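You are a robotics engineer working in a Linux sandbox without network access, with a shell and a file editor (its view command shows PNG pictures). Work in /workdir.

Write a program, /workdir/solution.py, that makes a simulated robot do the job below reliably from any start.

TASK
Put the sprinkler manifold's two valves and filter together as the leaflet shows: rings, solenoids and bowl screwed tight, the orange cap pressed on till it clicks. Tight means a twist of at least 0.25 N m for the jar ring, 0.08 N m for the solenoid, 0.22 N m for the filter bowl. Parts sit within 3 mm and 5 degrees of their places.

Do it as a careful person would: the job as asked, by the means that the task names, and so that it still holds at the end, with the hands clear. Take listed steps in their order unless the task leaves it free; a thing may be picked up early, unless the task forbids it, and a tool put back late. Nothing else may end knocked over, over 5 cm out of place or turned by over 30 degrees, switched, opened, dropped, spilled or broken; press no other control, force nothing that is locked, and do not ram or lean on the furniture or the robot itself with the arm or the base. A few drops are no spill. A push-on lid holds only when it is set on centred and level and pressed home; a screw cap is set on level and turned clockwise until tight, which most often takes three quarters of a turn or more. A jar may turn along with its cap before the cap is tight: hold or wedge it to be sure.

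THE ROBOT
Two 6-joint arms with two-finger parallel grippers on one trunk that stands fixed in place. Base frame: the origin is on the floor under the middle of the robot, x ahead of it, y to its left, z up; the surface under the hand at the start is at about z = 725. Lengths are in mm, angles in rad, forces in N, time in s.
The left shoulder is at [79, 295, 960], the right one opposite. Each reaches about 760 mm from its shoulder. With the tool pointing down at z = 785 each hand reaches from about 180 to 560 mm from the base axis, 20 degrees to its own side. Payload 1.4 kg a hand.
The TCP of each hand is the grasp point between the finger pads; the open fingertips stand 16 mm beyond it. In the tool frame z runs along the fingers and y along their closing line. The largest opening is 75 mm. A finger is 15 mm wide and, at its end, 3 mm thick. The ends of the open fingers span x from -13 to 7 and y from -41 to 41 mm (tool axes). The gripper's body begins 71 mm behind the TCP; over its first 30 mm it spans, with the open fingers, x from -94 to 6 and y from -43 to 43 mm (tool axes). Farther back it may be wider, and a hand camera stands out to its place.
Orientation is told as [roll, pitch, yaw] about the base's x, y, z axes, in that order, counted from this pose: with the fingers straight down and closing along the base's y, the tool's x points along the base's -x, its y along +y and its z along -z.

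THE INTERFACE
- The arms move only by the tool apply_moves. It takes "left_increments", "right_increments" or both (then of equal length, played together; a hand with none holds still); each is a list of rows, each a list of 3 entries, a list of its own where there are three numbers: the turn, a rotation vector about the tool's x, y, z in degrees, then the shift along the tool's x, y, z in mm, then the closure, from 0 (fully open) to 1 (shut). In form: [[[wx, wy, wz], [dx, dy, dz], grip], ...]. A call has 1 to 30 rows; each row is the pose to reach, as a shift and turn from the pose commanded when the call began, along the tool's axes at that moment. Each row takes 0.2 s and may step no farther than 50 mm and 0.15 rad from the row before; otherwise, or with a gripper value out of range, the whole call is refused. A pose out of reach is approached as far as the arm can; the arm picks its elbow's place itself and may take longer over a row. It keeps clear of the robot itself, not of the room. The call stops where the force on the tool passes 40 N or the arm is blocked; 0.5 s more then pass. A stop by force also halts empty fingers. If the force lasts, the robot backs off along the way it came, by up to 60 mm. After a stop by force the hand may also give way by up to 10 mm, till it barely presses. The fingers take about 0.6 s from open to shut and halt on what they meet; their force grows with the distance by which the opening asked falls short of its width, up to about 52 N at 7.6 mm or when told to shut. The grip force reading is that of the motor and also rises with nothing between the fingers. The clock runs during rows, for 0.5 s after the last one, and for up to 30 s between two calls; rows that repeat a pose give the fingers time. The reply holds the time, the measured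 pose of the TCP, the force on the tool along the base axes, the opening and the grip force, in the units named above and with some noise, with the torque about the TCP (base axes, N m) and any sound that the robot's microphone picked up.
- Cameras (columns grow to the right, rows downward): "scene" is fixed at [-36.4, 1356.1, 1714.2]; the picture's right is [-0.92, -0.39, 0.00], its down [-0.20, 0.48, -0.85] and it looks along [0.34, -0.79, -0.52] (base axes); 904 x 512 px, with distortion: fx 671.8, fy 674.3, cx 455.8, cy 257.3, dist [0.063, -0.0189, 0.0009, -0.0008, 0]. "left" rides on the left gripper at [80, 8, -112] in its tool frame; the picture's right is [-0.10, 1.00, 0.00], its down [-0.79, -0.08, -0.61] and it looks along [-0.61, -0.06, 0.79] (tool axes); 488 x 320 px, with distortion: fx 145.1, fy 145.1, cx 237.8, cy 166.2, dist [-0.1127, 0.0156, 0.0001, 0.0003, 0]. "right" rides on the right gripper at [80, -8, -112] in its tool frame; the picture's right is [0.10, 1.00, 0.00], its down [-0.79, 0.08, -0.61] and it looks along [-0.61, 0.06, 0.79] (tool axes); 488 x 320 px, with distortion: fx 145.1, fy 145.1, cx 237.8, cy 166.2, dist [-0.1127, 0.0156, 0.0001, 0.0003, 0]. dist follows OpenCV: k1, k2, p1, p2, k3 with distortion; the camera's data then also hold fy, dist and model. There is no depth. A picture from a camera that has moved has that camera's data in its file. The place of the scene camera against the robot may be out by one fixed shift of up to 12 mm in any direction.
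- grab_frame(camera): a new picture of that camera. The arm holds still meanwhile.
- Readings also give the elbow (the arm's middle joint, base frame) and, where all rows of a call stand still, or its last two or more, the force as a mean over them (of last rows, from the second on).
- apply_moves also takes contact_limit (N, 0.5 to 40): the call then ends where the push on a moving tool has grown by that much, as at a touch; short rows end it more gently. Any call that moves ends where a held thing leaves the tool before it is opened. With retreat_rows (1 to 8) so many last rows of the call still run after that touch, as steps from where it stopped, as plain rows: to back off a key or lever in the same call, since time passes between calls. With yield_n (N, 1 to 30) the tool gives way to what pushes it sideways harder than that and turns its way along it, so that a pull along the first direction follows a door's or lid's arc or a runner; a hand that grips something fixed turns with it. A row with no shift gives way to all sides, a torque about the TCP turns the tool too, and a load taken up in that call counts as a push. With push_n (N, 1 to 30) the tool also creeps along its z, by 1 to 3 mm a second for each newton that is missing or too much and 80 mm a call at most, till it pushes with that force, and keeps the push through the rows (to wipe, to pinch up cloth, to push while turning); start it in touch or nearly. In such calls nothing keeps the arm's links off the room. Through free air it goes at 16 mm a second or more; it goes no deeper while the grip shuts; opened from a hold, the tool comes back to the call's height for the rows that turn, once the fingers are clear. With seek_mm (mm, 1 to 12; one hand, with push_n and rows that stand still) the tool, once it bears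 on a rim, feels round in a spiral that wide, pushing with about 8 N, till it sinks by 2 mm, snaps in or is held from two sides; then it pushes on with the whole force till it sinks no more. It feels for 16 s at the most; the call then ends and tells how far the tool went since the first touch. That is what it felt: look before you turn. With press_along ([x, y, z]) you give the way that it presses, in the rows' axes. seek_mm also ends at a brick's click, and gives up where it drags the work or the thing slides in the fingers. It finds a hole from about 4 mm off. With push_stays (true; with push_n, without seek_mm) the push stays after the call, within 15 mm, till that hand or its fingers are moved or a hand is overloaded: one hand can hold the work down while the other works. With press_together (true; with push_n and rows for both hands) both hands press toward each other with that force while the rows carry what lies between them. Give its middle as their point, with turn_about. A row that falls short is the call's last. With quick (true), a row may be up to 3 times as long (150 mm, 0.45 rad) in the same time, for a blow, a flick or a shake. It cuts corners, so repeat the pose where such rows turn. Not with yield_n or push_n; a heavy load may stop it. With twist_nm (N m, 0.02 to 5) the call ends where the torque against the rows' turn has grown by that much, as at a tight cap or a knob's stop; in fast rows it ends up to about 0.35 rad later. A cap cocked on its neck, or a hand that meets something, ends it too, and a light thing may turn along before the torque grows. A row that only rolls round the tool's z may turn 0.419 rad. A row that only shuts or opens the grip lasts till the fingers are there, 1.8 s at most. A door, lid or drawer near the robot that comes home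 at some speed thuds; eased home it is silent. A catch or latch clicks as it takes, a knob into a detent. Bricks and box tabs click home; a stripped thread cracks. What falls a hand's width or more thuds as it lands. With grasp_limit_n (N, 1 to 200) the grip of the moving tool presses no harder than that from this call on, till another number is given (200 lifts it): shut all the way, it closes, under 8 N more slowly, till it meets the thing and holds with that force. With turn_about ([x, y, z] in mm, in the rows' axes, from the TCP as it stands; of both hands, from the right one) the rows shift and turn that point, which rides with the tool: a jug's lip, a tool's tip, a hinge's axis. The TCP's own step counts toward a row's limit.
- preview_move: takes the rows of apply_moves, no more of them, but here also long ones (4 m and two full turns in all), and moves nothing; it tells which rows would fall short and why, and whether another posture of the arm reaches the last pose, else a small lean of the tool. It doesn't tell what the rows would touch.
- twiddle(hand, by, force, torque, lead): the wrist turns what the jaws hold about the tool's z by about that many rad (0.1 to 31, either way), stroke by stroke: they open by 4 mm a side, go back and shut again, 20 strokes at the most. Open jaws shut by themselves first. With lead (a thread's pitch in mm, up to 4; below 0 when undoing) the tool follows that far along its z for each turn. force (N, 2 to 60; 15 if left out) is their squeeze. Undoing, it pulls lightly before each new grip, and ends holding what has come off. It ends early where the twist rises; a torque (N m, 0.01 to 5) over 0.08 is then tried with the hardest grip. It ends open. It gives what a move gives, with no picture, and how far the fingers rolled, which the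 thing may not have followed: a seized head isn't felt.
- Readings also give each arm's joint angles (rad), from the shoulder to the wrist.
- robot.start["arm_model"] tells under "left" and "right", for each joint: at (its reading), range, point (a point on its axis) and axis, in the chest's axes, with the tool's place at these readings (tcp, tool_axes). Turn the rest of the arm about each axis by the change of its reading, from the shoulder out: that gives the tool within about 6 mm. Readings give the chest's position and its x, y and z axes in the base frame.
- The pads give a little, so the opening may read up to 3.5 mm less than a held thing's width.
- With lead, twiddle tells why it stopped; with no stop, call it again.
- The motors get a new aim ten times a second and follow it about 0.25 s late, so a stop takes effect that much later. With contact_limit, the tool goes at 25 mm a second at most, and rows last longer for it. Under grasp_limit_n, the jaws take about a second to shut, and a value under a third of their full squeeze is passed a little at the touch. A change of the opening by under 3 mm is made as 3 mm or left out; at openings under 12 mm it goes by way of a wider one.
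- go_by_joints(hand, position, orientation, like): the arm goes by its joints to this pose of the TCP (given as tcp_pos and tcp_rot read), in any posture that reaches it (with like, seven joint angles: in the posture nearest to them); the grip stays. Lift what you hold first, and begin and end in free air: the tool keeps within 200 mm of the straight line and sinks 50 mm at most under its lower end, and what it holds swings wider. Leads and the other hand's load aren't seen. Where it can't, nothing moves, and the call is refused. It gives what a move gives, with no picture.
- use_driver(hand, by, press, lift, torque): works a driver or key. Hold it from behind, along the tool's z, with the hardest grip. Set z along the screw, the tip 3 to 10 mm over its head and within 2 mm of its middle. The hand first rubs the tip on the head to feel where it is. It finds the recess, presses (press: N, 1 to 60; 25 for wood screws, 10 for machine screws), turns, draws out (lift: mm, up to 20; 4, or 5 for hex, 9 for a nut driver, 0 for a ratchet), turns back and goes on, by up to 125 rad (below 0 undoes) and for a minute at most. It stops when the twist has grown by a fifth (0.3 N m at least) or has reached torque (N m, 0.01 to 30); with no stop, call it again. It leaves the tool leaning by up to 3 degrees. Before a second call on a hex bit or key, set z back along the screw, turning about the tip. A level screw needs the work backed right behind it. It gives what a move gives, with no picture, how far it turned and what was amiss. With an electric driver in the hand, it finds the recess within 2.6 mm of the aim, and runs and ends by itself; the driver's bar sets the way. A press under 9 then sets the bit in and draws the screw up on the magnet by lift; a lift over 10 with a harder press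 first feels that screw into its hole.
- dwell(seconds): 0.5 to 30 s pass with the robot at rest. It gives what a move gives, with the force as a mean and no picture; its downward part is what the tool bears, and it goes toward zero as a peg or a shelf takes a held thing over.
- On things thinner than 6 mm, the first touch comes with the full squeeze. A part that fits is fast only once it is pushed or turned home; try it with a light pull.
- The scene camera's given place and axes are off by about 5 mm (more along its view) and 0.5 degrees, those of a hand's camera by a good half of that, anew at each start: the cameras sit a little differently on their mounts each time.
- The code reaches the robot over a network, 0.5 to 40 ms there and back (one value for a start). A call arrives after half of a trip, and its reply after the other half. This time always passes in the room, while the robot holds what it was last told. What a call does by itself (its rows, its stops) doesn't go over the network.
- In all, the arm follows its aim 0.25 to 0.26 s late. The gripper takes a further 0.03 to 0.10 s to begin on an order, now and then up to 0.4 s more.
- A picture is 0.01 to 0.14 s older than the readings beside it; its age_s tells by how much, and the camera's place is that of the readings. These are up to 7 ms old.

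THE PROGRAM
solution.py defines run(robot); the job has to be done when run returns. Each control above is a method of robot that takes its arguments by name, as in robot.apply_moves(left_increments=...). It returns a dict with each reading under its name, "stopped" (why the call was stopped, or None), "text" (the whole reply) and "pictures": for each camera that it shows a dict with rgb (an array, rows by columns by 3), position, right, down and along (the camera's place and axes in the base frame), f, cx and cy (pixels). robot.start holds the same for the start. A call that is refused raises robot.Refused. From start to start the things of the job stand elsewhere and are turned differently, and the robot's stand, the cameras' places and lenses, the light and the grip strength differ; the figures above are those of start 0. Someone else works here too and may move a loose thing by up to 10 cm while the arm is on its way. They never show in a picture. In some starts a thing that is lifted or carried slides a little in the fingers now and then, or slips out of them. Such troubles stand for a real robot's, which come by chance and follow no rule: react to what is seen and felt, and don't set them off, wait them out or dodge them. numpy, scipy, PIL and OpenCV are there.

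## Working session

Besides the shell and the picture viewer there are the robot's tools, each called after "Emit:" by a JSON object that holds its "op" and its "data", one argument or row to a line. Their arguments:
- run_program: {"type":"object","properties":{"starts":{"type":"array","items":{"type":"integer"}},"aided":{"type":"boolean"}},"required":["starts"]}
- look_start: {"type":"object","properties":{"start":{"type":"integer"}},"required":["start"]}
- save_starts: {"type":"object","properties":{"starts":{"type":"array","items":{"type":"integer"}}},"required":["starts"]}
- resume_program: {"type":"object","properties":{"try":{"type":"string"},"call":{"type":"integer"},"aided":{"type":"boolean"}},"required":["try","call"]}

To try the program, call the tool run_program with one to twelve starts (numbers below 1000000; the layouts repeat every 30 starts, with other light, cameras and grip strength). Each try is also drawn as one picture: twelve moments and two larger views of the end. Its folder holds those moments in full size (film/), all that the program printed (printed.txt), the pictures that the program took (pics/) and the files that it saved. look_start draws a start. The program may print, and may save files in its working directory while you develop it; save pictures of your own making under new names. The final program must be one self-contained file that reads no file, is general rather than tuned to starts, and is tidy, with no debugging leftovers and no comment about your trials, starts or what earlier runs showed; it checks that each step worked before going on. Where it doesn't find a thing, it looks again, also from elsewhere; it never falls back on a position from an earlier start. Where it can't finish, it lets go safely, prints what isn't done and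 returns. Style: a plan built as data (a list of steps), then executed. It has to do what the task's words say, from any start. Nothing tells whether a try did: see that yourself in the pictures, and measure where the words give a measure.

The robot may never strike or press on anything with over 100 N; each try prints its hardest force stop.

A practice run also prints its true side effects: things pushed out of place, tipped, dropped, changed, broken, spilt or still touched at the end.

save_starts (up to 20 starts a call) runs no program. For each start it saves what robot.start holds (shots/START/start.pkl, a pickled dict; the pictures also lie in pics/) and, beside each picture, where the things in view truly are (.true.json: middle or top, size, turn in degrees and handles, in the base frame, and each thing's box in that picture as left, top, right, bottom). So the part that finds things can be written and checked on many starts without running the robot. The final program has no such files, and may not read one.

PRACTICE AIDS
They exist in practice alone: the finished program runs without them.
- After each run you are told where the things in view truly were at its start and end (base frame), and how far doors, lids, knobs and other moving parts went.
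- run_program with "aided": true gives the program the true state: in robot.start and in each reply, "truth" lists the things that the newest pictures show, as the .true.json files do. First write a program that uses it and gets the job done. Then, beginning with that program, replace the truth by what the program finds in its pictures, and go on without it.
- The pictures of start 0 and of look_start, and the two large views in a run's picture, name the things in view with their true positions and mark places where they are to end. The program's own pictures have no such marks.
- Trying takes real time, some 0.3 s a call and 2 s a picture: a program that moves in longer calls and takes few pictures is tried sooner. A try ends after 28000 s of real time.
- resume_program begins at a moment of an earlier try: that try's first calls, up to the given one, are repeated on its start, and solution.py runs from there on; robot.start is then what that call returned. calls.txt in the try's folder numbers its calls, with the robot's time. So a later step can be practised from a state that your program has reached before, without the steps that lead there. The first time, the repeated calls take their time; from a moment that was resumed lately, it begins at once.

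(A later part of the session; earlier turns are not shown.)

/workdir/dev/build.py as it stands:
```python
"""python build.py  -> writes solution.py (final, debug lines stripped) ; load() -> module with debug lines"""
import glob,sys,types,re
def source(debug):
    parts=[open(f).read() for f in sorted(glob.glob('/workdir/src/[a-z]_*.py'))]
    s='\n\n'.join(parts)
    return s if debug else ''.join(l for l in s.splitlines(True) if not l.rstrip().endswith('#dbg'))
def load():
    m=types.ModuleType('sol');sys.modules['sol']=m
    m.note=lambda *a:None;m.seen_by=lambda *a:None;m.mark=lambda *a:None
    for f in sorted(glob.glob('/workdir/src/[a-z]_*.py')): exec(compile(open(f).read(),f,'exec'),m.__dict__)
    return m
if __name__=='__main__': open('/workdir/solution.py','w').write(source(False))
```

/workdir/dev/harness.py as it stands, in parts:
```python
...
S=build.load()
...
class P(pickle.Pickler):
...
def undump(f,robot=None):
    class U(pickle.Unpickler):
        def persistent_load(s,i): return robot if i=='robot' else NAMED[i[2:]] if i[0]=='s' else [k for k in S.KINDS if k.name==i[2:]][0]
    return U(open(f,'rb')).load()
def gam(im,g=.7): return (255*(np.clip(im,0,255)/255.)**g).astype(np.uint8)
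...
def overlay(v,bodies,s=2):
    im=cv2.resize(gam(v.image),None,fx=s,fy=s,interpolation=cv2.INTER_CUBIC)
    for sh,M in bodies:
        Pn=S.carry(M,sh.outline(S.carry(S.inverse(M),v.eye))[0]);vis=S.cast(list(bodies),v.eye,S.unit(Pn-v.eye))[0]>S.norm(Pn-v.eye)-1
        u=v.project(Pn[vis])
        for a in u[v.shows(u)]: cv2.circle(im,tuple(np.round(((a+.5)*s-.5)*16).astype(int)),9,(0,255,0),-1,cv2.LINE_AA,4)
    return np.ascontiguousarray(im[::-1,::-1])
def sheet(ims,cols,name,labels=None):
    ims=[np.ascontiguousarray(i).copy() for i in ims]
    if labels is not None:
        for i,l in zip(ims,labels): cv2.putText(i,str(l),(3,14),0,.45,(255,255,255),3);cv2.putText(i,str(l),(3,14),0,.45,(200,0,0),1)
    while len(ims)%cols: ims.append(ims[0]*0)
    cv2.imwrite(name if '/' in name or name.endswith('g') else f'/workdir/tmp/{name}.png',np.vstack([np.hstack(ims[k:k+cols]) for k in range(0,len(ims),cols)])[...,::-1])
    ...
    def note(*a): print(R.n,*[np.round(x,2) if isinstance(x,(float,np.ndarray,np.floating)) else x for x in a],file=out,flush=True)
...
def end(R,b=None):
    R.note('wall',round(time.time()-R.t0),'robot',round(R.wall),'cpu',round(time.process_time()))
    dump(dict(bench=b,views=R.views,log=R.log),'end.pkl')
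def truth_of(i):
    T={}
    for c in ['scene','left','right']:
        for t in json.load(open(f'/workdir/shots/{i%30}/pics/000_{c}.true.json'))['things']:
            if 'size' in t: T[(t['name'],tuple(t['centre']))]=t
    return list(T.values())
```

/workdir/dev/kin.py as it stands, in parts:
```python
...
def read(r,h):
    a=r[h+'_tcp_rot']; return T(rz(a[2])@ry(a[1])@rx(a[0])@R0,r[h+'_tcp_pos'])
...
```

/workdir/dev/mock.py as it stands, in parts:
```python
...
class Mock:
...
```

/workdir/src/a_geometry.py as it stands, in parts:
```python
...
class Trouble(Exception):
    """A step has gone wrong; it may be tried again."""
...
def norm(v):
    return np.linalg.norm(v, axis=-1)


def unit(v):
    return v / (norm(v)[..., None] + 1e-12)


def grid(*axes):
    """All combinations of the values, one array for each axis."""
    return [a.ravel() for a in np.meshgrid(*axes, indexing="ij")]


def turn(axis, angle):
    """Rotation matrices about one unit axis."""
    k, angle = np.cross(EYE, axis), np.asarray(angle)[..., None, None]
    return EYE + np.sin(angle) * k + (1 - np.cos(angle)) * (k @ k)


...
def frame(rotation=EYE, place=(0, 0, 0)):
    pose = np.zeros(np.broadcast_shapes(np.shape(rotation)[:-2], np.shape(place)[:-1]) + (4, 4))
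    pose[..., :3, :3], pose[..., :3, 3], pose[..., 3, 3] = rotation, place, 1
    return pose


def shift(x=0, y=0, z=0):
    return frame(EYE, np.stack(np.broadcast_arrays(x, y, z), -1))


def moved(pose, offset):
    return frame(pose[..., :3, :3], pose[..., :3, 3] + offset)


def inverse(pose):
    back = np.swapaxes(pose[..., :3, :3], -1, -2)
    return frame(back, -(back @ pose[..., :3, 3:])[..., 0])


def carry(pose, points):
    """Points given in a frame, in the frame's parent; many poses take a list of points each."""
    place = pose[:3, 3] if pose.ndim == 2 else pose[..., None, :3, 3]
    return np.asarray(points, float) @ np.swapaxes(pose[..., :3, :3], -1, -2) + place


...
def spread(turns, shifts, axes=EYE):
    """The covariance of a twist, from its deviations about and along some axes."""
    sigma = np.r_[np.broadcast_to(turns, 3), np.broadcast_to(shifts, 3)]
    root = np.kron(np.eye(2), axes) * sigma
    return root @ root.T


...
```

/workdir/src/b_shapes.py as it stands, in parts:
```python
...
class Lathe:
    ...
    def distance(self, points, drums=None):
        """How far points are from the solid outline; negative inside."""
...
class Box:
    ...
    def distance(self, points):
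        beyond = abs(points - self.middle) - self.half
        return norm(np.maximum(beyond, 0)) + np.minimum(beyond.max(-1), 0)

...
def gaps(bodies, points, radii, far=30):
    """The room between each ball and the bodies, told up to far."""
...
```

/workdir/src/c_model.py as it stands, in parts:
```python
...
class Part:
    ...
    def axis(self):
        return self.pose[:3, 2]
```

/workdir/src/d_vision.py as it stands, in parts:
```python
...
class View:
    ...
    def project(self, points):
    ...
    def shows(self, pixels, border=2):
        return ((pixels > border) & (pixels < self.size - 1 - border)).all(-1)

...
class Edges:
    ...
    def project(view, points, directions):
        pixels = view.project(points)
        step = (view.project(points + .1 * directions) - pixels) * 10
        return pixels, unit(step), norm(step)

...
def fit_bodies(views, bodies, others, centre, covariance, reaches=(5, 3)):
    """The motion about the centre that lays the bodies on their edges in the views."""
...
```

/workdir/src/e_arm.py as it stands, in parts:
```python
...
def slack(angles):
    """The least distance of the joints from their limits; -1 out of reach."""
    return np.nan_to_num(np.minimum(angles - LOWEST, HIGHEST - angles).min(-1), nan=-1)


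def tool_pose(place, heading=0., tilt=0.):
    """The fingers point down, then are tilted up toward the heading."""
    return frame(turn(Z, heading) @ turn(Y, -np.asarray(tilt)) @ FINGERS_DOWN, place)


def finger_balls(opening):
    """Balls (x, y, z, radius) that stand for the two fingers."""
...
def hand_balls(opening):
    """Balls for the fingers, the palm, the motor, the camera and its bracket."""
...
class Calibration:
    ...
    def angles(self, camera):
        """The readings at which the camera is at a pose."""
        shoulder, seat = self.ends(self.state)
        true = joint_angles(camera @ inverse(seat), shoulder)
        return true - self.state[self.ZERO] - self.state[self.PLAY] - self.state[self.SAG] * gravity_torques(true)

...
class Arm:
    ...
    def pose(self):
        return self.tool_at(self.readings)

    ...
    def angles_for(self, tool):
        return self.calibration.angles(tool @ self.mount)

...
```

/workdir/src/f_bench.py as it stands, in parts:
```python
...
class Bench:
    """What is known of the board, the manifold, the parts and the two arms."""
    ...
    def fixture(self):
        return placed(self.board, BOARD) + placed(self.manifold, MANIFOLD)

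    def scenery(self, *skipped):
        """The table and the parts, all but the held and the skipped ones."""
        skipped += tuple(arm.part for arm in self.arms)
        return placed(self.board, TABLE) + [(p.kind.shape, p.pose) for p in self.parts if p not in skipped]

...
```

```bash
cd /workdir/runs; ls; for d in $(ls -d 009*); do cat $d/trace.txt; done
```

```text
002_start1
004_start0
005_start0
006_start0
006_start11
006_start3
007_start0
008_start27
008_start8
009_start27
009_start8
5 look left share 0.55 blur 29.84 step [  1.69   3.3   -4.65 -10.11  35.79  -5.69] man [ 0.13  0.14 -0.25]
7 look left share 0.54 blur 2.71 step [-0.15 -0.4   0.27  1.3  -1.4  -2.63] man [ 0.19  0.05 -0.3 ]
9 look left share 0.55 blur 4.23 step [ 0.01  0.7  -0.36 -3.85  4.81 -5.75] man [ 0.2  -0.13 -0.63]
11 look left share 0.54 blur 2.41 step [-0.17  0.32  0.06  4.89  3.25  3.12] man [ 0.19  0.07 -0.58]
13 look left share 0.54 blur 2.0 step [-0.37 -0.15  0.03 -3.31 -2.63 -0.06] man [ 0.16  0.24 -0.39]
15 look left share 0.57 blur 1.54 step [ 0.05  0.16 -0.13 -0.94 -2.1   0.74] man [ 0.02 -0.03 -0.83]
17 look left share 0.6 blur 1.19 step [-0.02 -0.13 -0.01 -0.1   0.99 -0.05] man [ 0.14  0.19 -0.86]
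17 fingers left [ 0.08  0.04 -0.23  3.28  0.01 -3.85] 0.49
20 look right share 0.5 blur 30.97 step [ -0.88   0.32   1.65 -16.07  28.1   -2.27] man [ 0.04  0.38 -0.62]
22 look right share 0.54 blur 2.63 step [ 0.17 -0.2  -0.09  0.3  -0.59 -1.09] man [-0.01  0.39 -0.32]
24 look right share 0.47 blur 3.43 step [ 0.16  0.17  0.11 -2.65 -3.68 -0.9 ] man [-0.04 -0.04  0.02]
26 look right share 0.53 blur 2.76 step [ 0.11 -0.3  -0.28  0.65  0.2   2.59] man [-0.06  0.05 -0.1 ]
28 look right share 0.54 blur 1.98 step [ 0.04  0.09 -0.19 -1.8   2.3  -1.  ] man [-0.04  0.2  -0.13]
30 look right share 0.48 blur 1.6 step [ 0.16 -0.02  0.2  -0.78  1.09 -1.63] man [-0.07  0.09  0.07]
32 look right share 0.41 blur 1.2 step [ 0.06 -0.06 -0.1  -0.3  -2.89 -0.18] man [-0.11  0.16  0.24]
32 fingers right [ 0.44  0.18 -0.03  1.86 -1.39 -1.44] 0.47
32 wall 42 robot 38 cpu 4
3 look left share 0.52 blur 31.69 step [ 2.75 -1.31 -1.37 -9.83 -1.83  0.05] man [ 0.29  0.16 -0.49]
5 look left share 0.52 blur 2.8 step [-0.01 -0.47  0.21  1.52 -0.49 -0.84] man [ 0.32  0.11 -0.38]
7 look left share 0.55 blur 2.98 step [-0.1   0.14 -0.5  -1.33 -2.72 -0.1 ] man [ 0.2  -0.04 -0.57]
9 look left share 0.54 blur 2.68 step [-0.11  0.43 -0.37  2.32  1.53  2.82] man [ 0.14  0.15 -0.67]
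11 look left share 0.53 blur 1.98 step [-0.54  0.52  0.06 -2.85 -2.99 -2.6 ] man [ 0.12  0.34 -0.5 ]
13 look left share 0.49 blur 1.81 step [-0.09  0.07 -0.05 -1.47 -1.73 -0.55] man [ 0.09  0.11 -1.05]
15 look left share 0.52 blur 1.22 step [ 0.08  0.06  0.18 -0.04  1.27 -0.46] man [ 0.14  0.4  -0.85]
15 fingers left [-0.07  0.1   0.    0.93 -0.56 -0.45] 0.47
19 look right share 0.49 blur 34.01 step [ -3.06   1.66  -1.21  -9.   -12.94  -1.88] man [ 0.02  0.64 -0.66]
21 look right share 0.54 blur 2.72 step [ 0.07  0.22 -0.14  2.95 -2.93 -1.17] man [-0.04  0.68 -0.41]
23 look right share 0.49 blur 2.59 step [ 0.07 -0.23  0.39 -3.95  0.38 -1.92] man [ 0.03  0.02 -0.29]
25 look right share 0.54 blur 2.86 step [-0.21  0.41 -0.33  4.44 -0.93  0.19] man [-0.    0.13 -0.31]
27 look right share 0.51 blur 1.93 step [ 0.76  0.19  0.03 -2.18  3.94 -3.23] man [ 0.02  0.3  -0.34]
29 look right share 0.48 blur 1.8 step [-0.26  0.03  0.01 -0.69  2.27 -1.38] man [ 0.01  0.25 -0.06]
31 look right share 0.43 blur 1.18 step [-0.02 -0.11  0.02  0.66 -1.92  0.16] man [-0.09  0.15  0.1 ]
31 fingers right [ 0.16  0.31  0.01 -0.48  2.62  2.05] 0.46
31 wall 38 robot 34 cpu 5
```

```bash
cd /workdir/dev; cat > t15.py <<'E'
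from harness import *
D=undump(f'/workdir/runs/{sys.argv[1]}/end.pkl');b=D['bench']
sheet([np.ascontiguousarray(gam(v.image)[::-1,::-1]) for v in D['views']],4,'a')
ims=[]
for k,a in((1,b.arms[0]),(8,b.arms[1])):
    v=D['views'][k];im=overlay(v,b.fixture(),2);M=v.pose@S.inverse(a.mount)
    for line in S.FINGER_OUTLINE:
        for s in(1,-1):
            u=v.project(S.carry(M,np.add(line,(0,37.5,0))*[1,s,1]));u=(v.size-1-u+.5)*2-.5
            cv2.polylines(im,[np.round(u*16).astype(np.int32)],False,(255,0,255),1,cv2.LINE_AA,4)
    ims.append(im)
sheet(ims,2,'b')
E
python t15.py 009_start8
```

```text
(no output)
```

View /workdir/tmp/a.png

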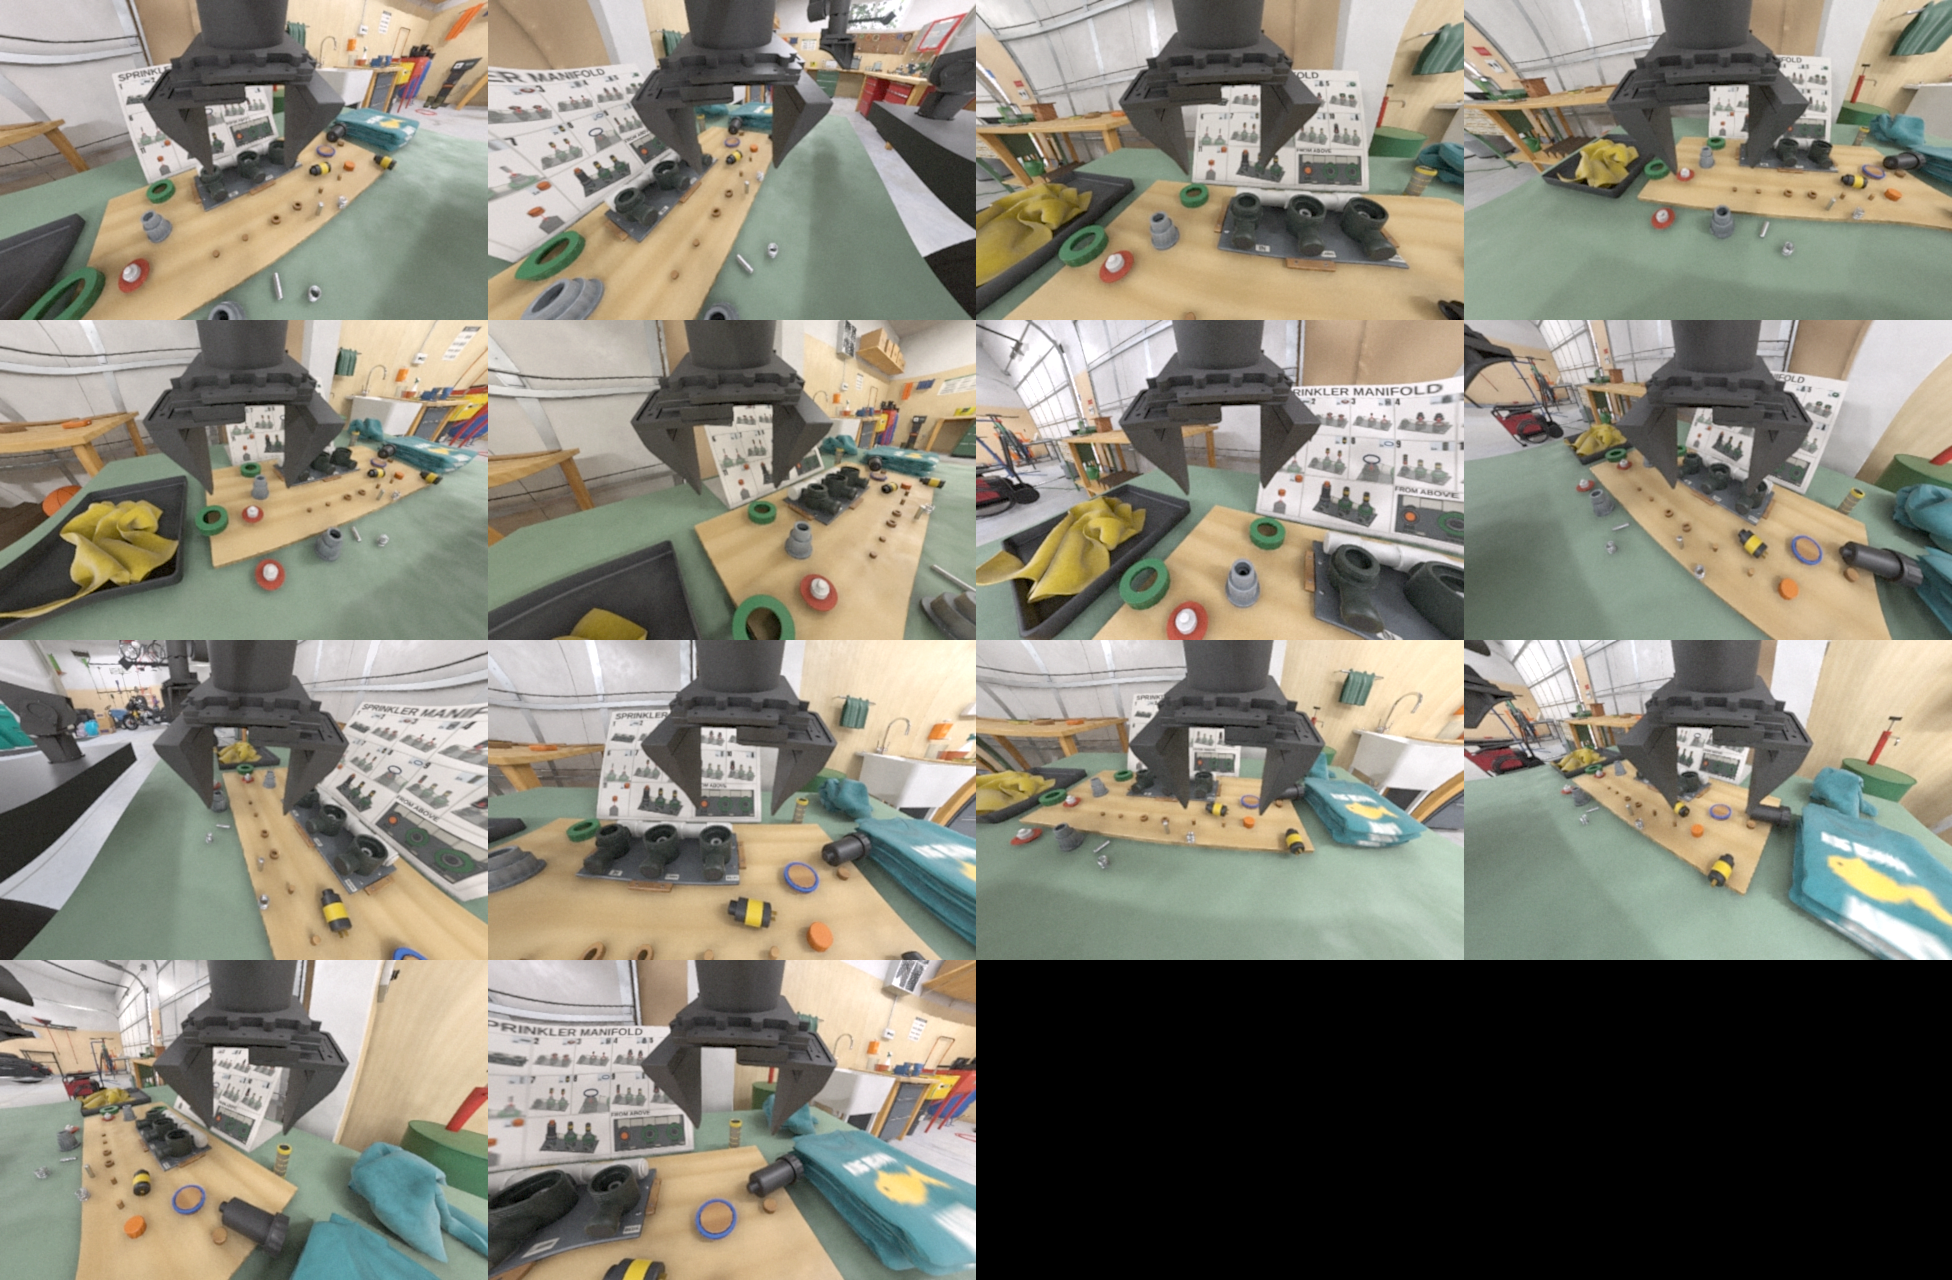

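View /workdir/tmp/b.png

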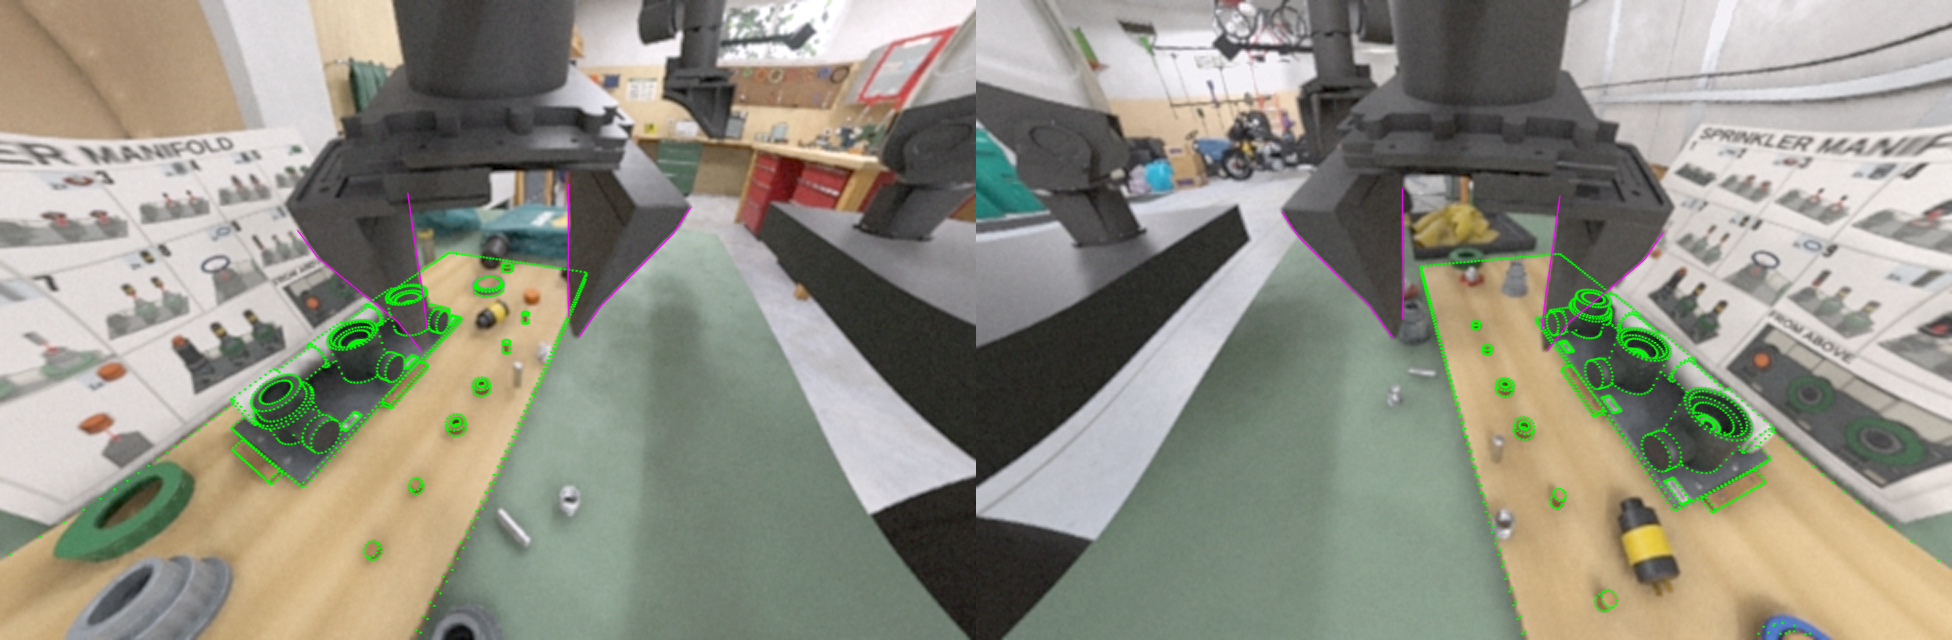

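```bash
cd /workdir/src && cat > h_plan.py <<'E'
# ---------------------------------------------------------------- planning grips and regrips

ROLLS = np.arange(36) * 10 * DEG
CORNERS = np.array([(6.5, 0, 16), (-6, 0, 16), (-94, 43, -69), (-94, -43, -69), (6, 45, -48), (6, -45, -48),
                    (105, 22, -105), (105, -22, -105), (-80, 0, -115)])


def open_width(radius):
    return min(2 * radius + 13, FULL_OPENING)


class Grips:
    """The ways to hold a kind of part, but for the roll about its axis."""
    known = {}

    def __init__(self, kind):
        tools, radii, costs = [], [], []
        for radius, low, high in kind.bands:
            heights = np.linspace(low + 1.5, high - 1.5, min(int((high - low) / 3) + 2, 6))
            tilt, height, depth = grid(np.arange(-180, 180, 5) * DEG, heights, (3, 7))
            tool = tool_pose(np.outer(height, Z), 0., tilt) @ shift(z=depth - 16)
            line = np.arange(low + .25, high, .5)
            x, _, z = np.moveaxis(carry(inverse(tool), np.outer(line, Z)), -1, 0)
            inset = np.minimum.reduce([16 - z, 6.5 - x, (x - np.interp(z, *FINGER.T[:2])) * .7, z + 25])
            touch = np.clip(inset / 3, 0, 1)
            length = touch.sum(1) / 2 + 1e-6
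            balls = hand_balls(2 * radius)
            wider = kind.shape.drums[kind.shape.drums[:, 0] > radius + .5]
            points = carry(tool, balls[:, :3])
            fits = ((kind.shape.distance(points, wider) - balls[:, 3] > 1.5)
                    & (kind.shape.distance(points) - balls[:, 3] > -.2)).all(1)
            fits &= length > min(3.5, .4 * (high - low))
            off_centre = abs(touch @ line / (2 * length) - kind.length / 2)
            tools.append(tool[fits])
            radii.append(np.full(fits.sum(), radius))
            costs.append((8 / np.minimum(length, 14) + off_centre / 60 + .3 * (depth < 4))[fits])
        self.tools, self.radii, self.costs = (np.concatenate(a) for a in (tools, radii, costs))

    @classmethod
    def of(cls, kind):
        if kind not in cls.known:
            cls.known[kind] = cls(kind)
        return cls.known[kind]


def way_out(tools):
    """The direction in which open fingers leave a part: up and back, square to the closing line."""
    closing = tools[..., :3, 1]
    return unit(Z - closing * closing[..., 2:] - .5 * tools[..., :3, 2])


def reach_cost(angles):
    spare = slack(angles)
    return np.where(spare > .06, .06 / np.maximum(spare, .06) + .1 * norm(angles[..., 4:]) ** 2, np.inf)


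class Stance:
    """A pose of a part, with the cost of each grip and roll for each arm. The costs are first
    guessed from reach alone; those that matter are then checked against the obstacles."""

    def __init__(self, bench, kind, pose, obstacles, wanted=None, toll=0., sweep=0):
        self.bench, self.pose, self.obstacles, self.toll = bench, pose, obstacles, toll
        self.grips = Grips.of(kind)
        self.rolled = pose @ frame(turn(Z, ROLLS))
        self.costs = np.full((2, len(self.grips.costs), len(ROLLS)), np.inf, np.float32)
        self.checked = np.zeros(self.costs.shape[:2], bool)
        self.sweep = sweep
        for a, arm in enumerate(bench.arms):
            chosen = np.flatnonzero(np.ones(len(self.grips.costs)) if wanted is None else wanted[a])
            upward = np.einsum("rj,gjk->grk", self.rolled[:, 2], self.grips.tools[chosen])
            lowest = (upward[..., :3] @ CORNERS.T).min(-1) + upward[..., 3]
            g, r = np.nonzero((lowest > BOARD_TOP - BOARD_THICK + .5) & (upward[..., 2] < -.15))
            tools = self.rolled[r] @ self.grips.tools[chosen[g]]
            self.costs[a, chosen[g], r] = reach_cost(arm.angles_for(tools)) + 3 * tools[:, 2, 1] ** 2
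        self.least = self.with_sweep(self.costs).min(-1)

    def with_sweep(self, costs):
        """A part that is to be screwed must also be free to turn clockwise for some way."""
        return np.max([np.roll(costs, k, -1) for k in range(self.sweep + 1)], 0)

    def check(self, a, g):
        arm, rolls = self.bench.arms[a], np.flatnonzero(np.isfinite(self.costs[a, g]))
        tools, radius = self.rolled[rolls] @ self.grips.tools[g], self.grips.radii[g]
        back = moved(tools, 25 * way_out(tools))
        balls = np.vstack([hand_balls(open_width(radius)), finger_balls(2 * radius)])
        tips = balls[:, 2] > 5
        room = gaps(self.obstacles, carry(tools, balls[:, :3]), balls[:, 3], 10)
        at_tips = room[:, tips].min(1)
        elsewhere = np.minimum(room[:, ~tips].min(1),
                               gaps(self.obstacles, carry(back, balls[:, :3]), balls[:, 3], 10).min(1))
        penalty = 1 / np.clip(at_tips, .1, 4) + 5 / np.maximum(elsewhere, .1) - .75
        free = (at_tips > .6) & (elsewhere > 2) & (slack(arm.angles_for(back)) > .03)
        self.costs[a, g, rolls] += np.where(free, penalty, np.inf)
        self.least[a, g], self.checked[a, g] = self.with_sweep(self.costs[a, g]).min(), True

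    def tool(self, a, g):
        return self.rolled[self.with_sweep(self.costs[a, g]).argmin()] @ self.grips.tools[g]


@dataclass
class Leg:
    """One carry of a part, with the tool's poses for taking it and for setting it down."""
    arm: Arm
    radius: float
    take: np.ndarray
    put: np.ndarray
    target: np.ndarray
    last: bool


def turned_over(kind, pose):
    return pose @ frame(turn(X, np.pi), Z * kind.length)


def resting_poses(kind):
    """The ways in which a part lies still on a level floor at the origin, standing first."""
    r, z = kind.shape.corners.T
    hull = cv2.convexHull(np.c_[r, z].astype(np.float32))[:, 0].astype(float)
    poses = [frame()]
    for a, b in zip(hull, np.roll(hull, -1, 0)):
        side, centre = unit(b - a), np.array([0, kind.length / 2]) - a
        if min(a[0], b[0]) > 0 and side[1] > .3 and 2 < centre @ side < norm(b - a) - 2:
            pose = frame(turn(Y, np.arctan2(side[1], -side[0])))
            poses.append(lowered(kind, moved(pose, -carry(pose, kind.shape.middle))))
    return poses


def lowered(kind, pose, floor=0.):
    """The pose, moved up or down till the part touches a level floor."""
    r, z = kind.shape.corners.T
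    lowest = pose[2, 3] + (z * pose[2, 2] - r * norm(pose[2, :2])).min()
    return moved(pose, Z * (floor - lowest))


def free_spots(bench, part, count=9):
    """Level places on the table and the board, well apart, with room around them."""
    size = part.kind.shape.radius + 4
    x, y = grid(np.arange(-290, -50, 15.), np.arange(-300, 301, 15.))
    floors = np.where(x < -BOARD_HALF[0], -BOARD_THICK, 0)
    spots = carry(bench.board, np.c_[x, y, floors])
    things = bench.fixture()[1:] + bench.scenery(part)[1:]
    room = gaps(things, spots + 8 * Z, size, 50)
    spots = spots[(room > 8) & (abs(x + BOARD_HALF[0]) > size) & (spots[:, 0] > 280)]
    if not len(spots):
        return []
    worth = gaps(things, spots + 8 * Z, size, 50) - abs(spots[:, 1]) / 15
    chosen = []
    while len(chosen) < count and np.isfinite(worth).any():
        chosen.append(spots[worth.argmax()])
        worth[norm(spots - chosen[-1]) < 55] = -np.inf
    return chosen


def cheapest(layers):
    """The cheapest way through one stance of each layer: its cost and its legs (from, to, arm, grip)."""
    while True:
        grip_costs = layers[0][0].grips.costs
        totals, trail = np.zeros(len(layers[0])), []
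        for before, after in zip(layers, layers[1:]):
            leaving = np.array([s.least for s in before]) + totals[:, None, None]
            arriving = np.array([s.least + s.toll for s in after]) + leaving.min(0) + grip_costs
            totals = arriving.min((1, 2))
            trail.append((before, after, leaving.argmin(0), arriving))
        k, legs = totals.argmin(), []
        if not np.isfinite(totals[k]):
            return np.inf, None
        for before, after, source, arriving in reversed(trail):
            a, g = np.unravel_index(arriving[k].argmin(), arriving[k].shape)
            legs.insert(0, (before[source[a, g]], after[k], a, g))
            k = source[a, g]
        unchecked = [(s, a, g) for *ends, a, g in legs for s in ends if not s.checked[a, g]]
        if not unchecked:
            return totals.min(), legs
        for stance, a, g in unchecked:
            if not stance.checked[a, g]:
                stance.check(a, g)


def plan_leg(bench, part, goal, sweep=0):
    """The first leg of the best way to bring a part to its goal, by up to two places on the bench."""
    kind, obstacles = part.kind, bench.obstacles(part)
    starts = [Stance(bench, kind, pose, obstacles)
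              for pose in [part.pose] + [turned_over(kind, part.pose)] * kind.reversible]
    end = Stance(bench, kind, goal, obstacles, sweep=sweep)
    cost, legs = cheapest([starts, [end]])
    if cost > 6:
        wanted = np.isfinite(np.min([s.least for s in starts + [end]], 0))
        stops = []
        for spot in free_spots(bench, part):
            standing, *lying = resting_poses(kind)
            stops.append(Stance(bench, kind, moved(standing, spot), obstacles, wanted, 2))
            if abs(part.axis[2] - 1) > .3:
                leans = (0, -9 * DEG, 9 * DEG) if kind.length < 2 * kind.radius else (0,)
                for pose, lean, heading in product(lying, leans, np.arange(8) * 45 * DEG):
                    pose = lowered(kind, frame(turn(Z, heading) @ turn(Y, lean)) @ pose)
                    stops.append(Stance(bench, kind, moved(pose, spot), obstacles, wanted, 2.5 + 6 * abs(lean)))
        for count in (1, 2):
            if stops and cost > 7 * count - 1:
                cost, legs = min((cost, legs), cheapest([starts] + [stops] * count + [[end]]), key=lambda c: c[0])
    if legs is None:
        raise Trouble(f"no way to take the {kind.name}")
    note("plan", kind.name, cost, [(bench.arms[a].hand, round(np.arctan2(s.grips.tools[g][0, 2], -s.grips.tools[g][2, 2]) / DEG), np.round(carry(s.grips.tools[g], 16 * Z)[2], 1).item(), np.round(t.pose[:3, 2:].T.ravel(), 1).tolist()) for s, t, a, g in legs])  #dbg
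    start, stop, a, g = legs[0]
    part.pose = start.pose
    return Leg(bench.arms[a], start.grips.radii[g], start.tool(a, g), stop.tool(a, g), stop.pose, stop is end)
E
cd ../dev; cat >> harness.py <<'E'
KIND={k.name:k for k in S.KINDS};KIND['flush cap']=S.CAP
def true_pose(t):
    """truth gives no heading for the axis of a lying part: yaw is that of its x or y axis"""
    k=KIND[t['name']];c=np.array(t['centre'],float);h=np.radians(t['yaw']);tl=np.radians(t['tilt'])
    L=54 if k is S.SOLENOID else k.length
    return [S.frame(S.turn(S.Z,h+d)@S.turn(S.Y,tl),c)@S.shift(z=-L/2) for d in (np.arange(24)*np.pi/12 if 3<t['tilt']<177 else [0])]
def seed_parts(b,views,truth):
    T={(t['name'],tuple(t['centre'])):t for t in truth if 'size' in t and t['name'] in KIND}
    g=[t for t in T.values() if t['name']=='gasket'][0]['centre'];b.W=b.board@S.inverse(S.shift(g[0]+8,g[1]+212,737))
    for t in T.values():
        k=KIND[t['name']];c=S.carry(b.W,t['centre']);V=sorted([v for v in views if v.shows(v.project(c),8)],key=lambda v:S.norm(v.eye-c))[:5];best=[]
        for M in true_pose(t):
            M=b.W@M
            if views:
                m,_,sh=S.fit_bodies(V,[(k.shape,M)],b.fixture()+b.scenery(),c,S.spread(.03 if t['tilt']%180 else 1e-4,(.7,.7,.3)),(3,));best.append((sh,m@M))
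            else: best.append((np.random.rand(),M))
        b.parts.append(S.Part(k,max(best,key=lambda a:a[0])[1],views=V))
    b.surveyed=True
E
cat > t16.py <<'E'
from mock import *
np.random.seed(int(sys.argv[3]) if len(sys.argv)>3 else 0)
Z={'diaphragm':35,'spring':54.3,'bonnet':46,'jar ring':37,'plunger':70,'solenoid':83.5,'gasket':37,'filter screen':38,'filter bowl':40,'orange cap':119}
for i in range(int(sys.argv[1]),30,int(sys.argv[2])):
    m=Mock(i);b=S.Bench(m);b.board=b.manifold=m.B;seed_parts(b,[],truth_of(i));out=[];t=time.time();N=[]
    S.note=lambda *a:N.append(a)
    for k in S.KINDS:
        for port in(['middle valve','right valve'] if k.count==2 else ['filter']):
            P=[p for p in b.parts if p.kind is k and not p.port]
            if not P: out.append(k.name[:4]+'?');continue
            p=P[0];goal=b.manifold@S.shift(*S.PORTS[port],Z[k.name]);t1=time.time()
            try:
                S.plan_leg(b,p,goal,4 if k in(S.RING,S.SOLENOID,S.BOWL) else 0);a=N[-1];out.append(f"{k.name.split()[-1][:3]}:{a[2]:.0f}"+''.join(l[0][0].upper()+str(l[1]) for l in a[3])+(f'({time.time()-t1:.0f}s)' if time.time()-t1>5 else ''))
            except S.Trouble as e: out.append(k.name.split()[-1][:3]+':FAIL'+f'({time.time()-t1:.0f}s)')
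            p.pose=goal;p.port=port
    print(i,m.B[:2,3],' '.join(out),round(time.time()-t),flush=True)
E
timeout 550 python t16.py 0 4 > ../tmp/o0 2>&1 & timeout 550 python t16.py 1 4 > ../tmp/o1 2>&1; wait; cat ../tmp/o0 ../tmp/o1
```

```text
0 [590.  50.] dia:FAIL(0s) dia:FAIL(0s) spr:1L40 spr:1R45 bon:1L55 bon:1L55 rin:2L50 rin:4L45R45 plu:FAIL(2s) plu:FAIL(2s) sol:1L80 sol:5R50 gas:FAIL(0s) scr:1R65 bow:4R-45L55 cap:2L45 13
4 [ 540. -100.] dia:FAIL(0s) dia:FAIL(0s) spr:4L45 spr:1R30 bon:1R50 bon:1R50 rin:2L50 rin:3R50 plu:FAIL(6s) plu:FAIL(6s) sol:3R70 sol:2R60 gas:5R35 scr:1R55 bow:4R-50L55 cap:2R40 23
8 [590.  50.] dia:FAIL(0s) dia:FAIL(0s) spr:1L40 spr:1R45 bon:1L50 bon:1L55 rin:2L45 rin:4L45R45 plu:FAIL(1s) plu:FAIL(3s) sol:4R130R80 sol:5L65 gas:FAIL(0s) scr:3R60 bow:4R135L70 cap:2L45 15
12 [540.   0.] dia:FAIL(0s) dia:FAIL(0s) spr:1L40 spr:1R40 bon:1L55 bon:1L55 rin:1L45 rin:4L40R40 plu:FAIL(4s) plu:FAIL(5s) sol:1L70 sol:1R65 gas:5R45 scr:1R55 bow:2R70 cap:2L45 19
16 [ 540. -100.] dia:FAIL(0s) dia:FAIL(0s) spr:1R40 spr:1R30 bon:1L55 bon:1R50 rin:2L50 rin:4R50 plu:FAIL(5s) plu:FAIL(6s) sol:1R80 sol:1R75 gas:5R35 scr:FAIL(10s) bow:1R55 cap:2R40 31
20 [540.  50.] dia:FAIL(0s) dia:FAIL(0s) spr:3L-50 spr:1R40 bon:1L40 bon:1L55 rin:2L50 rin:2L45 plu:FAIL(5s) plu:FAIL(4s) sol:2R65 sol:1R65 gas:5L45 scr:1R55 bow:2R70 cap:1L45 19
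24 [590.  50.] dia:FAIL(0s) dia:FAIL(0s) spr:1L40 spr:1R45 bon:1L55 bon:1L55 rin:1L45 rin:4L45R45 plu:FAIL(2s) plu:FAIL(2s) sol:1L80 sol:1R70 gas:FAIL(0s) scr:1L60 bow:5R135L70 cap:2L45 12
28 [540. -50.] dia:FAIL(0s) dia:FAIL(0s) spr:3R-55 spr:1R30 bon:1R50 bon:1R50 rin:2L45 rin:4L40R40 plu:FAIL(3s) plun? sol:4R-45L50 sol:1R65 gas:5R40 scr:1R55 bow:4R130L70 cap:1L40 18
1 [ 590. -100.] dia:FAIL(0s) dia:FAIL(0s) spr:1R35 spr:1R40 bon:1R50 bon:1R50 rin:FAIL(1s) rin:4L45R40 plu:FAIL(3s) plu:FAIL(3s) sol:1R80 sol:1R80 gas:5R40 scr:1R55 bow:4R-50L55 cap:2R45 17
5 [590.  50.] dia:FAIL(0s) dia:FAIL(0s) spr:1L40 spr:1R40 bon:1L50 bon:1L55 rin:FAIL(1s) rin:4L45R45 plu:FAIL(2s) plu:FAIL(1s) sol:1R75 sol:1R80 gas:FAIL(0s) scr:1R65 bow:5R140L70 cap:1L45 12
9 [540.  50.] dia:FAIL(0s) dia:FAIL(0s) spr:1L35 spr:1R40 bon:1L35 bon:1L55 rin:1L45 rin:2L35 plu:FAIL(5s) plu:FAIL(3s) sol:1R75 sol:1R80 gas:5L45 scr:1R55 bow:2R70 cap:2L45 18
13 [590. -50.] dia:FAIL(0s) dia:FAIL(0s) spr:1R40 spri? bon:1L55 bon:1R60 rin:2L50 rin:4L45R40 plu:FAIL(2s) plu:FAIL(2s) sol:4R135R80 sol:1R65 gas:5R45 scr:1R55 bow:2R70 cap:2R50 11
17 [ 540. -100.] dia:FAIL(0s) dia:FAIL(0s) spr:1R30 spr:1R30 bon:1R50 bon:1R50 rin:2R50 rin:3R50 plu:FAIL(6s) plu:FAIL(6s) sol:1L80 sol:4R-45R30 gas:5R35 scr:1R55 bow:4R-55L55 cap:2R40 27
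21 [540. -50.] dia:FAIL(0s) dia:FAIL(0s) spr:1R40 spr:1R30 bon:1R30 bon:1R50 rin:2L50 rin:4L40R45 plu:FAIL(4s) plun? sol:1L80 sol:1R65 gas:5R40 scr:1R55 bow:3R70 cap:1L40 15
25 [540.  50.] dia:FAIL(0s) dia:FAIL(0s) spr:1L35 spr:2L50 bon:1R50 bon:1L55 rin:1L45 rin:2L45 plu:FAIL(1s) plu:FAIL(5s) sol:1L80 sol:1L65 gas:5L45 scr:1R55 bow:5R135L70 cap:2L45 18
29 [540.   0.] dia:FAIL(0s) dia:FAIL(0s) spr:1R40 spr:1R45 bon:1L55 bon:1L55 rin:2L45 rin:4L40R40 plu:FAIL(3s) plu:FAIL(5s) sol:1R75 sol:4R-45R45 gas:5R45 scr:1R55 bow:4R135L70 cap:2L45 24
```

```bash
cd /workdir/src && python - <<'E'
s=open('h_plan.py').read()
a=s.index("        tools, radii, costs = [], [], []");b=s.index("    @classmethod")
s=s[:a]+'''        grips = []
        for (radius, low, high), tilt, depth in product(kind.bands, np.arange(-180, 180, 5) * DEG, (3, 7)):
            heights = np.arange(low - 5, high + 5, max((high - low) / 25, .5))
            tools = tool_pose(np.outer(heights, Z), 0., tilt) @ shift(-2.5 * np.sin(2 * tilt), 0, depth - 16)
            line = np.arange(low + .125, high, .25)
            x, _, z = np.moveaxis(carry(inverse(tools), np.outer(line, Z)), -1, 0)
            inset = np.minimum.reduce([16 - z, 6.5 - x, (x - np.interp(z, *FINGER.T[:2])) * .7, z + 25])
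            touch = np.clip(inset / 2.5, 0, 1)
            length = touch.sum(1) / 4 + 1e-6
            balls = hand_balls(2 * radius)
            points, wider = carry(tools, balls[:, :3]), kind.shape.drums[kind.shape.drums[:, 0] > radius + .5]
            good = np.flatnonzero(((kind.shape.distance(points, wider) - balls[:, 3] > 1.2)
                                   & (kind.shape.distance(points) - balls[:, 3] > -.2)).all(1)
                                  & (length > min(3.5, .25 * (high - low))))
            cost = 6 / np.clip(length, 1.5, 14) + abs(touch @ line / (4 * length) - kind.length / 2) / 60 + .3 * (depth < 4)
            if len(good):
                some = {good[cost[good].argmin()], *good[np.linspace(0, len(good) - 1, 4).round().astype(int)]}
                grips += [(tools[i], radius, cost[i]) for i in sorted(some)]
        self.tools, self.radii, self.costs = (np.array(a) for a in zip(*grips))
        self.costs -= self.costs.min()

'''+s[b:]
open('h_plan.py','w').write(s)
E
cd ../dev; sed -i "s/'plunger':70/'plunger':77/" t16.py; timeout 550 python t16.py 0 4 > ../tmp/o0 2>&1 & timeout 550 python t16.py 1 4 > ../tmp/o1 2>&1; wait; cat ../tmp/o0 ../tmp/o1; python -c "
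from harness import *
for i in (1,5,16):
  for t in truth_of(i):
    if t['name'] in('jar ring','filter screen','gasket'): print(i,t)
for k in S.KINDS: print(k.name,len(S.Grips.of(k).costs),[np.round(p[:3,2:].T.ravel(),2).tolist() for p in S.resting_poses(k)[1:]])"
```

```text
0 [590.  50.] dia:FAIL(1s) dia:FAIL(1s) spr:1L40 spr:1R40 bon:0L50 bon:0L55 rin:1L50 rin:3L45 plu:1L45 plu:1R45 sol:0L75 sol:4R45 gas:FAIL(0s) scr:1R65 bow:3R-45L55 cap:1L50 9
4 [ 540. -100.] dia:3R25 dia:5L30R25 spr:2R25 spr:1R25 bon:0R50 bon:0R50 rin:1L50 rin:3L35R25 plu:1R35 plu:1R35 sol:2R65 sol:1R60 gas:2R35 scr:0R60 bow:3R-50L55 cap:2R40 17
8 [590.  50.] dia:FAIL(1s) dia:FAIL(2s) spr:1L40 spr:1R40 bon:0L45 bon:0L55 rin:1L45 rin:3L45 plu:FAIL(3s) plu:1R45 sol:3R110R80 sol:4L65 gas:FAIL(0s) scr:2R60 bow:3R135L60 cap:1L45 16
12 [540.   0.] dia:FAIL(3s) dia:3R25 spr:1L45 spr:1R30 bon:0L45 bon:0L55 rin:1L40 rin:3L45 plu:1L45 plu:1R45 sol:1L75 sol:1R65 gas:3R50 scr:0R65 bow:1R70 cap:1L45 15
16 [ 540. -100.] dia:3R25 dia:5L5R25 spr:1R25 spr:1R25 bon:0L55 bon:0R50 rin:1L50 rin:3L35R25 plu:1R35 plu:1R35 sol:1R75 sol:0R80 gas:2R35 scr:FAIL(9s) bow:1R40 cap:1R40 28
20 [540.  50.] dia:3L25 dia:6L0R25 spr:4L-65 spr:1R30 bon:0L40 bon:0L50 rin:1L50 rin:1L45 plu:1R45 plu:1R45 sol:1R70 sol:1R70 gas:3L50 scr:0L65 bow:2R70 cap:1L45 15
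24 [590.  50.] dia:FAIL(2s) dia:FAIL(1s) spr:1L40 spr:1R40 bon:0L50 bon:0L55 rin:1L45 rin:3L45 plu:1L45 plu:1R45 sol:0L80 sol:1R70 gas:FAIL(0s) scr:0L65 bow:3R140L60 cap:1L45 11
28 [540. -50.] dia:6L5R25 dia:4R25 spr:4R-65 spr:1R25 bon:0R50 bon:0R50 rin:1L45 rin:3L35R25 plu:1R45 plun? sol:3R-45L55 sol:1R70 gas:2R35 scr:0R60 bow:3R130L65 cap:1L45 16
1 [ 590. -100.] dia:FAIL(2s) dia:6L5R25 spr:1R35 spr:1R35 bon:0R50 bon:0R50 rin:FAIL(1s) rin:4L45R35 plu:1R45 plu:1R45 sol:1R75 sol:1R75 gas:3R50 scr:0R65 bow:3R-55L60 cap:1R45 13
5 [590.  50.] dia:FAIL(1s) dia:FAIL(1s) spr:1L40 spr:1R40 bon:0L45 bon:0L55 rin:FAIL(1s) rin:3L45 plu:1L45 plu:1R45 sol:1R75 sol:1R80 gas:FAIL(0s) scr:1R60 bow:3R140L60 cap:1L45 8
9 [540.  50.] dia:3L25 dia:6L5R25 spr:1L30 spr:1R35 bon:0L35 bon:0L50 rin:1L35 rin:1L45 plu:1L45 plu:1R45 sol:1R75 sol:1R75 gas:3L50 scr:0R65 bow:1R70 cap:1L50 15
13 [590. -50.] dia:FAIL(1s) dia:FAIL(2s) spr:1R40 spri? bon:0L55 bon:1R55 rin:2L50 rin:3L40R35 plu:1R45 plu:1R45 sol:3R115R80 sol:1R70 gas:3R50 scr:0R60 bow:1R70 cap:2R50 13
17 [ 540. -100.] dia:3R25 dia:3R25 spr:1R30 spr:1R25 bon:0R50 bon:0R50 rin:1R50 rin:3L35R25 plu:1R35 plu:1R35 sol:0L80 sol:3R-45R35 gas:2R35 scr:0R60 bow:3R-55L55 cap:1R40 23
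21 [540. -50.] dia:6L5R25 dia:5L5R25 spr:1R30 spr:1R30 bon:0R30 bon:0R50 rin:2L50 rin:3L35R25 plu:1R45 plun? sol:0L80 sol:1R70 gas:2R35 scr:0R55 bow:2R70 cap:1L45 17
25 [540.  50.] dia:3L25 dia:6L5R25 spr:1L30 spr:2L50 bon:0R50 bon:0L50 rin:1L40 rin:1L45 plu:FAIL(3s) plu:1R45 sol:1L80 sol:1L70 gas:3L50 scr:0R65 bow:4R135L60 cap:1L50 19
29 [540.   0.] dia:FAIL(4s) dia:5L5R25 spr:1R35 spr:1R45 bon:0L50 bon:0L55 rin:1L40 rin:3L45 plu:1R45 plu:1R45 sol:0R80 sol:3R-80L80 gas:3R45 scr:0R65 bow:3R140L60 cap:1L45 18
1 {'name': 'gasket', 'centre': [582.0, -312.0, 747.0], 'size': [50.0, 50.0, 4.0], 'yaw': -90.0, 'tilt': 0, 'foot_top_z': [745.0, 749.0], 'box': [195, 175, 211, 186]}
1 {'name': 'filter screen', 'centre': [563.0, -370.0, 772.0], 'size': [26.0, 26.0, 70.0], 'yaw': 2.0, 'tilt': 0, 'foot_top_z': [737.0, 807.0]}
1 {'name': 'jar ring', 'centre': [711.0, 214.0, 744.0], 'size': [59.0, 59.0, 18.0], 'yaw': 170.0, 'tilt': 22, 'foot_top_z': [721.0, 767.0], 'box': [322, 198, 336, 208]}
1 {'name': 'jar ring', 'centre': [678.0, 96.0, 746.0], 'size': [59.0, 59.0, 18.0], 'yaw': -90.0, 'tilt': 0, 'foot_top_z': [737.0, 755.0], 'box': [306, 193, 315, 201]}
5 {'name': 'gasket', 'centre': [582.0, -162.0, 747.0], 'size': [50.0, 50.0, 4.0], 'yaw': -90.0, 'tilt': 0, 'foot_top_z': [745.0, 749.0]}
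5 {'name': 'filter screen', 'centre': [673.0, -259.0, 772.0], 'size': [26.0, 26.0, 70.0], 'yaw': 170.0, 'tilt': 0, 'foot_top_z': [737.0, 807.0], 'box': [268, 196, 272, 214]}
5 {'name': 'jar ring', 'centre': [684.0, 369.0, 746.0], 'size': [59.0, 59.0, 18.0], 'yaw': 83.0, 'tilt': 0, 'foot_top_z': [737.0, 755.0], 'box': [381, 191, 394, 201]}
5 {'name': 'jar ring', 'centre': [678.0, 246.0, 746.0], 'size': [59.0, 59.0, 18.0], 'yaw': -90.0, 'tilt': 0, 'foot_top_z': [737.0, 755.0], 'box': [364, 190, 377, 202]}
16 {'name': 'gasket', 'centre': [532.0, -312.0, 747.0], 'size': [50.0, 50.0, 4.0], 'yaw': -90.0, 'tilt': 0, 'foot_top_z': [745.0, 749.0]}
16 {'name': 'filter screen', 'centre': [729.0, -387.0, 738.0], 'size': [26.0, 26.0, 70.0], 'yaw': 94.0, 'tilt': 90, 'foot_top_z': [722.0, 754.0]}
16 {'name': 'jar ring', 'centre': [628.0, 182.0, 746.0], 'size': [59.0, 59.0, 18.0], 'yaw': -90.0, 'tilt': 0, 'foot_top_z': [737.0, 755.0], 'box': [320, 188, 338, 202]}
16 {'name': 'jar ring', 'centre': [628.0, 96.0, 746.0], 'size': [59.0, 59.0, 18.0], 'yaw': -90.0, 'tilt': 0, 'foot_top_z': [737.0, 755.0], 'box': [306, 187, 318, 198]}
diaphragm 254 [[0.68, 0.0, 0.74, -8.79, 0.0, 8.23]]
spring 688 [[1.0, 0.0, 0.0, -9.0, 0.0, 6.8]]
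bonnet 793 []
jar ring 684 [[1.0, 0.0, 0.0, -8.75, 0.0, 29.4]]
plunger 697 [[1.0, 0.0, 0.0, -15.0, 0.0, 4.0]]
solenoid 692 [[1.0, 0.0, 0.0, -23.0, 0.0, 12.55]]
gasket 660 []
filter screen 703 [[1.0, 0.0, 0.0, -35.0, 0.0, 12.65]]
filter bowl 510 [[1.0, 0.0, 0.09, -45.33, 0.0, 24.01]]
orange cap 680 [[1.0, 0.0, 0.0, -7.5, 0.0, 11.8]]
```

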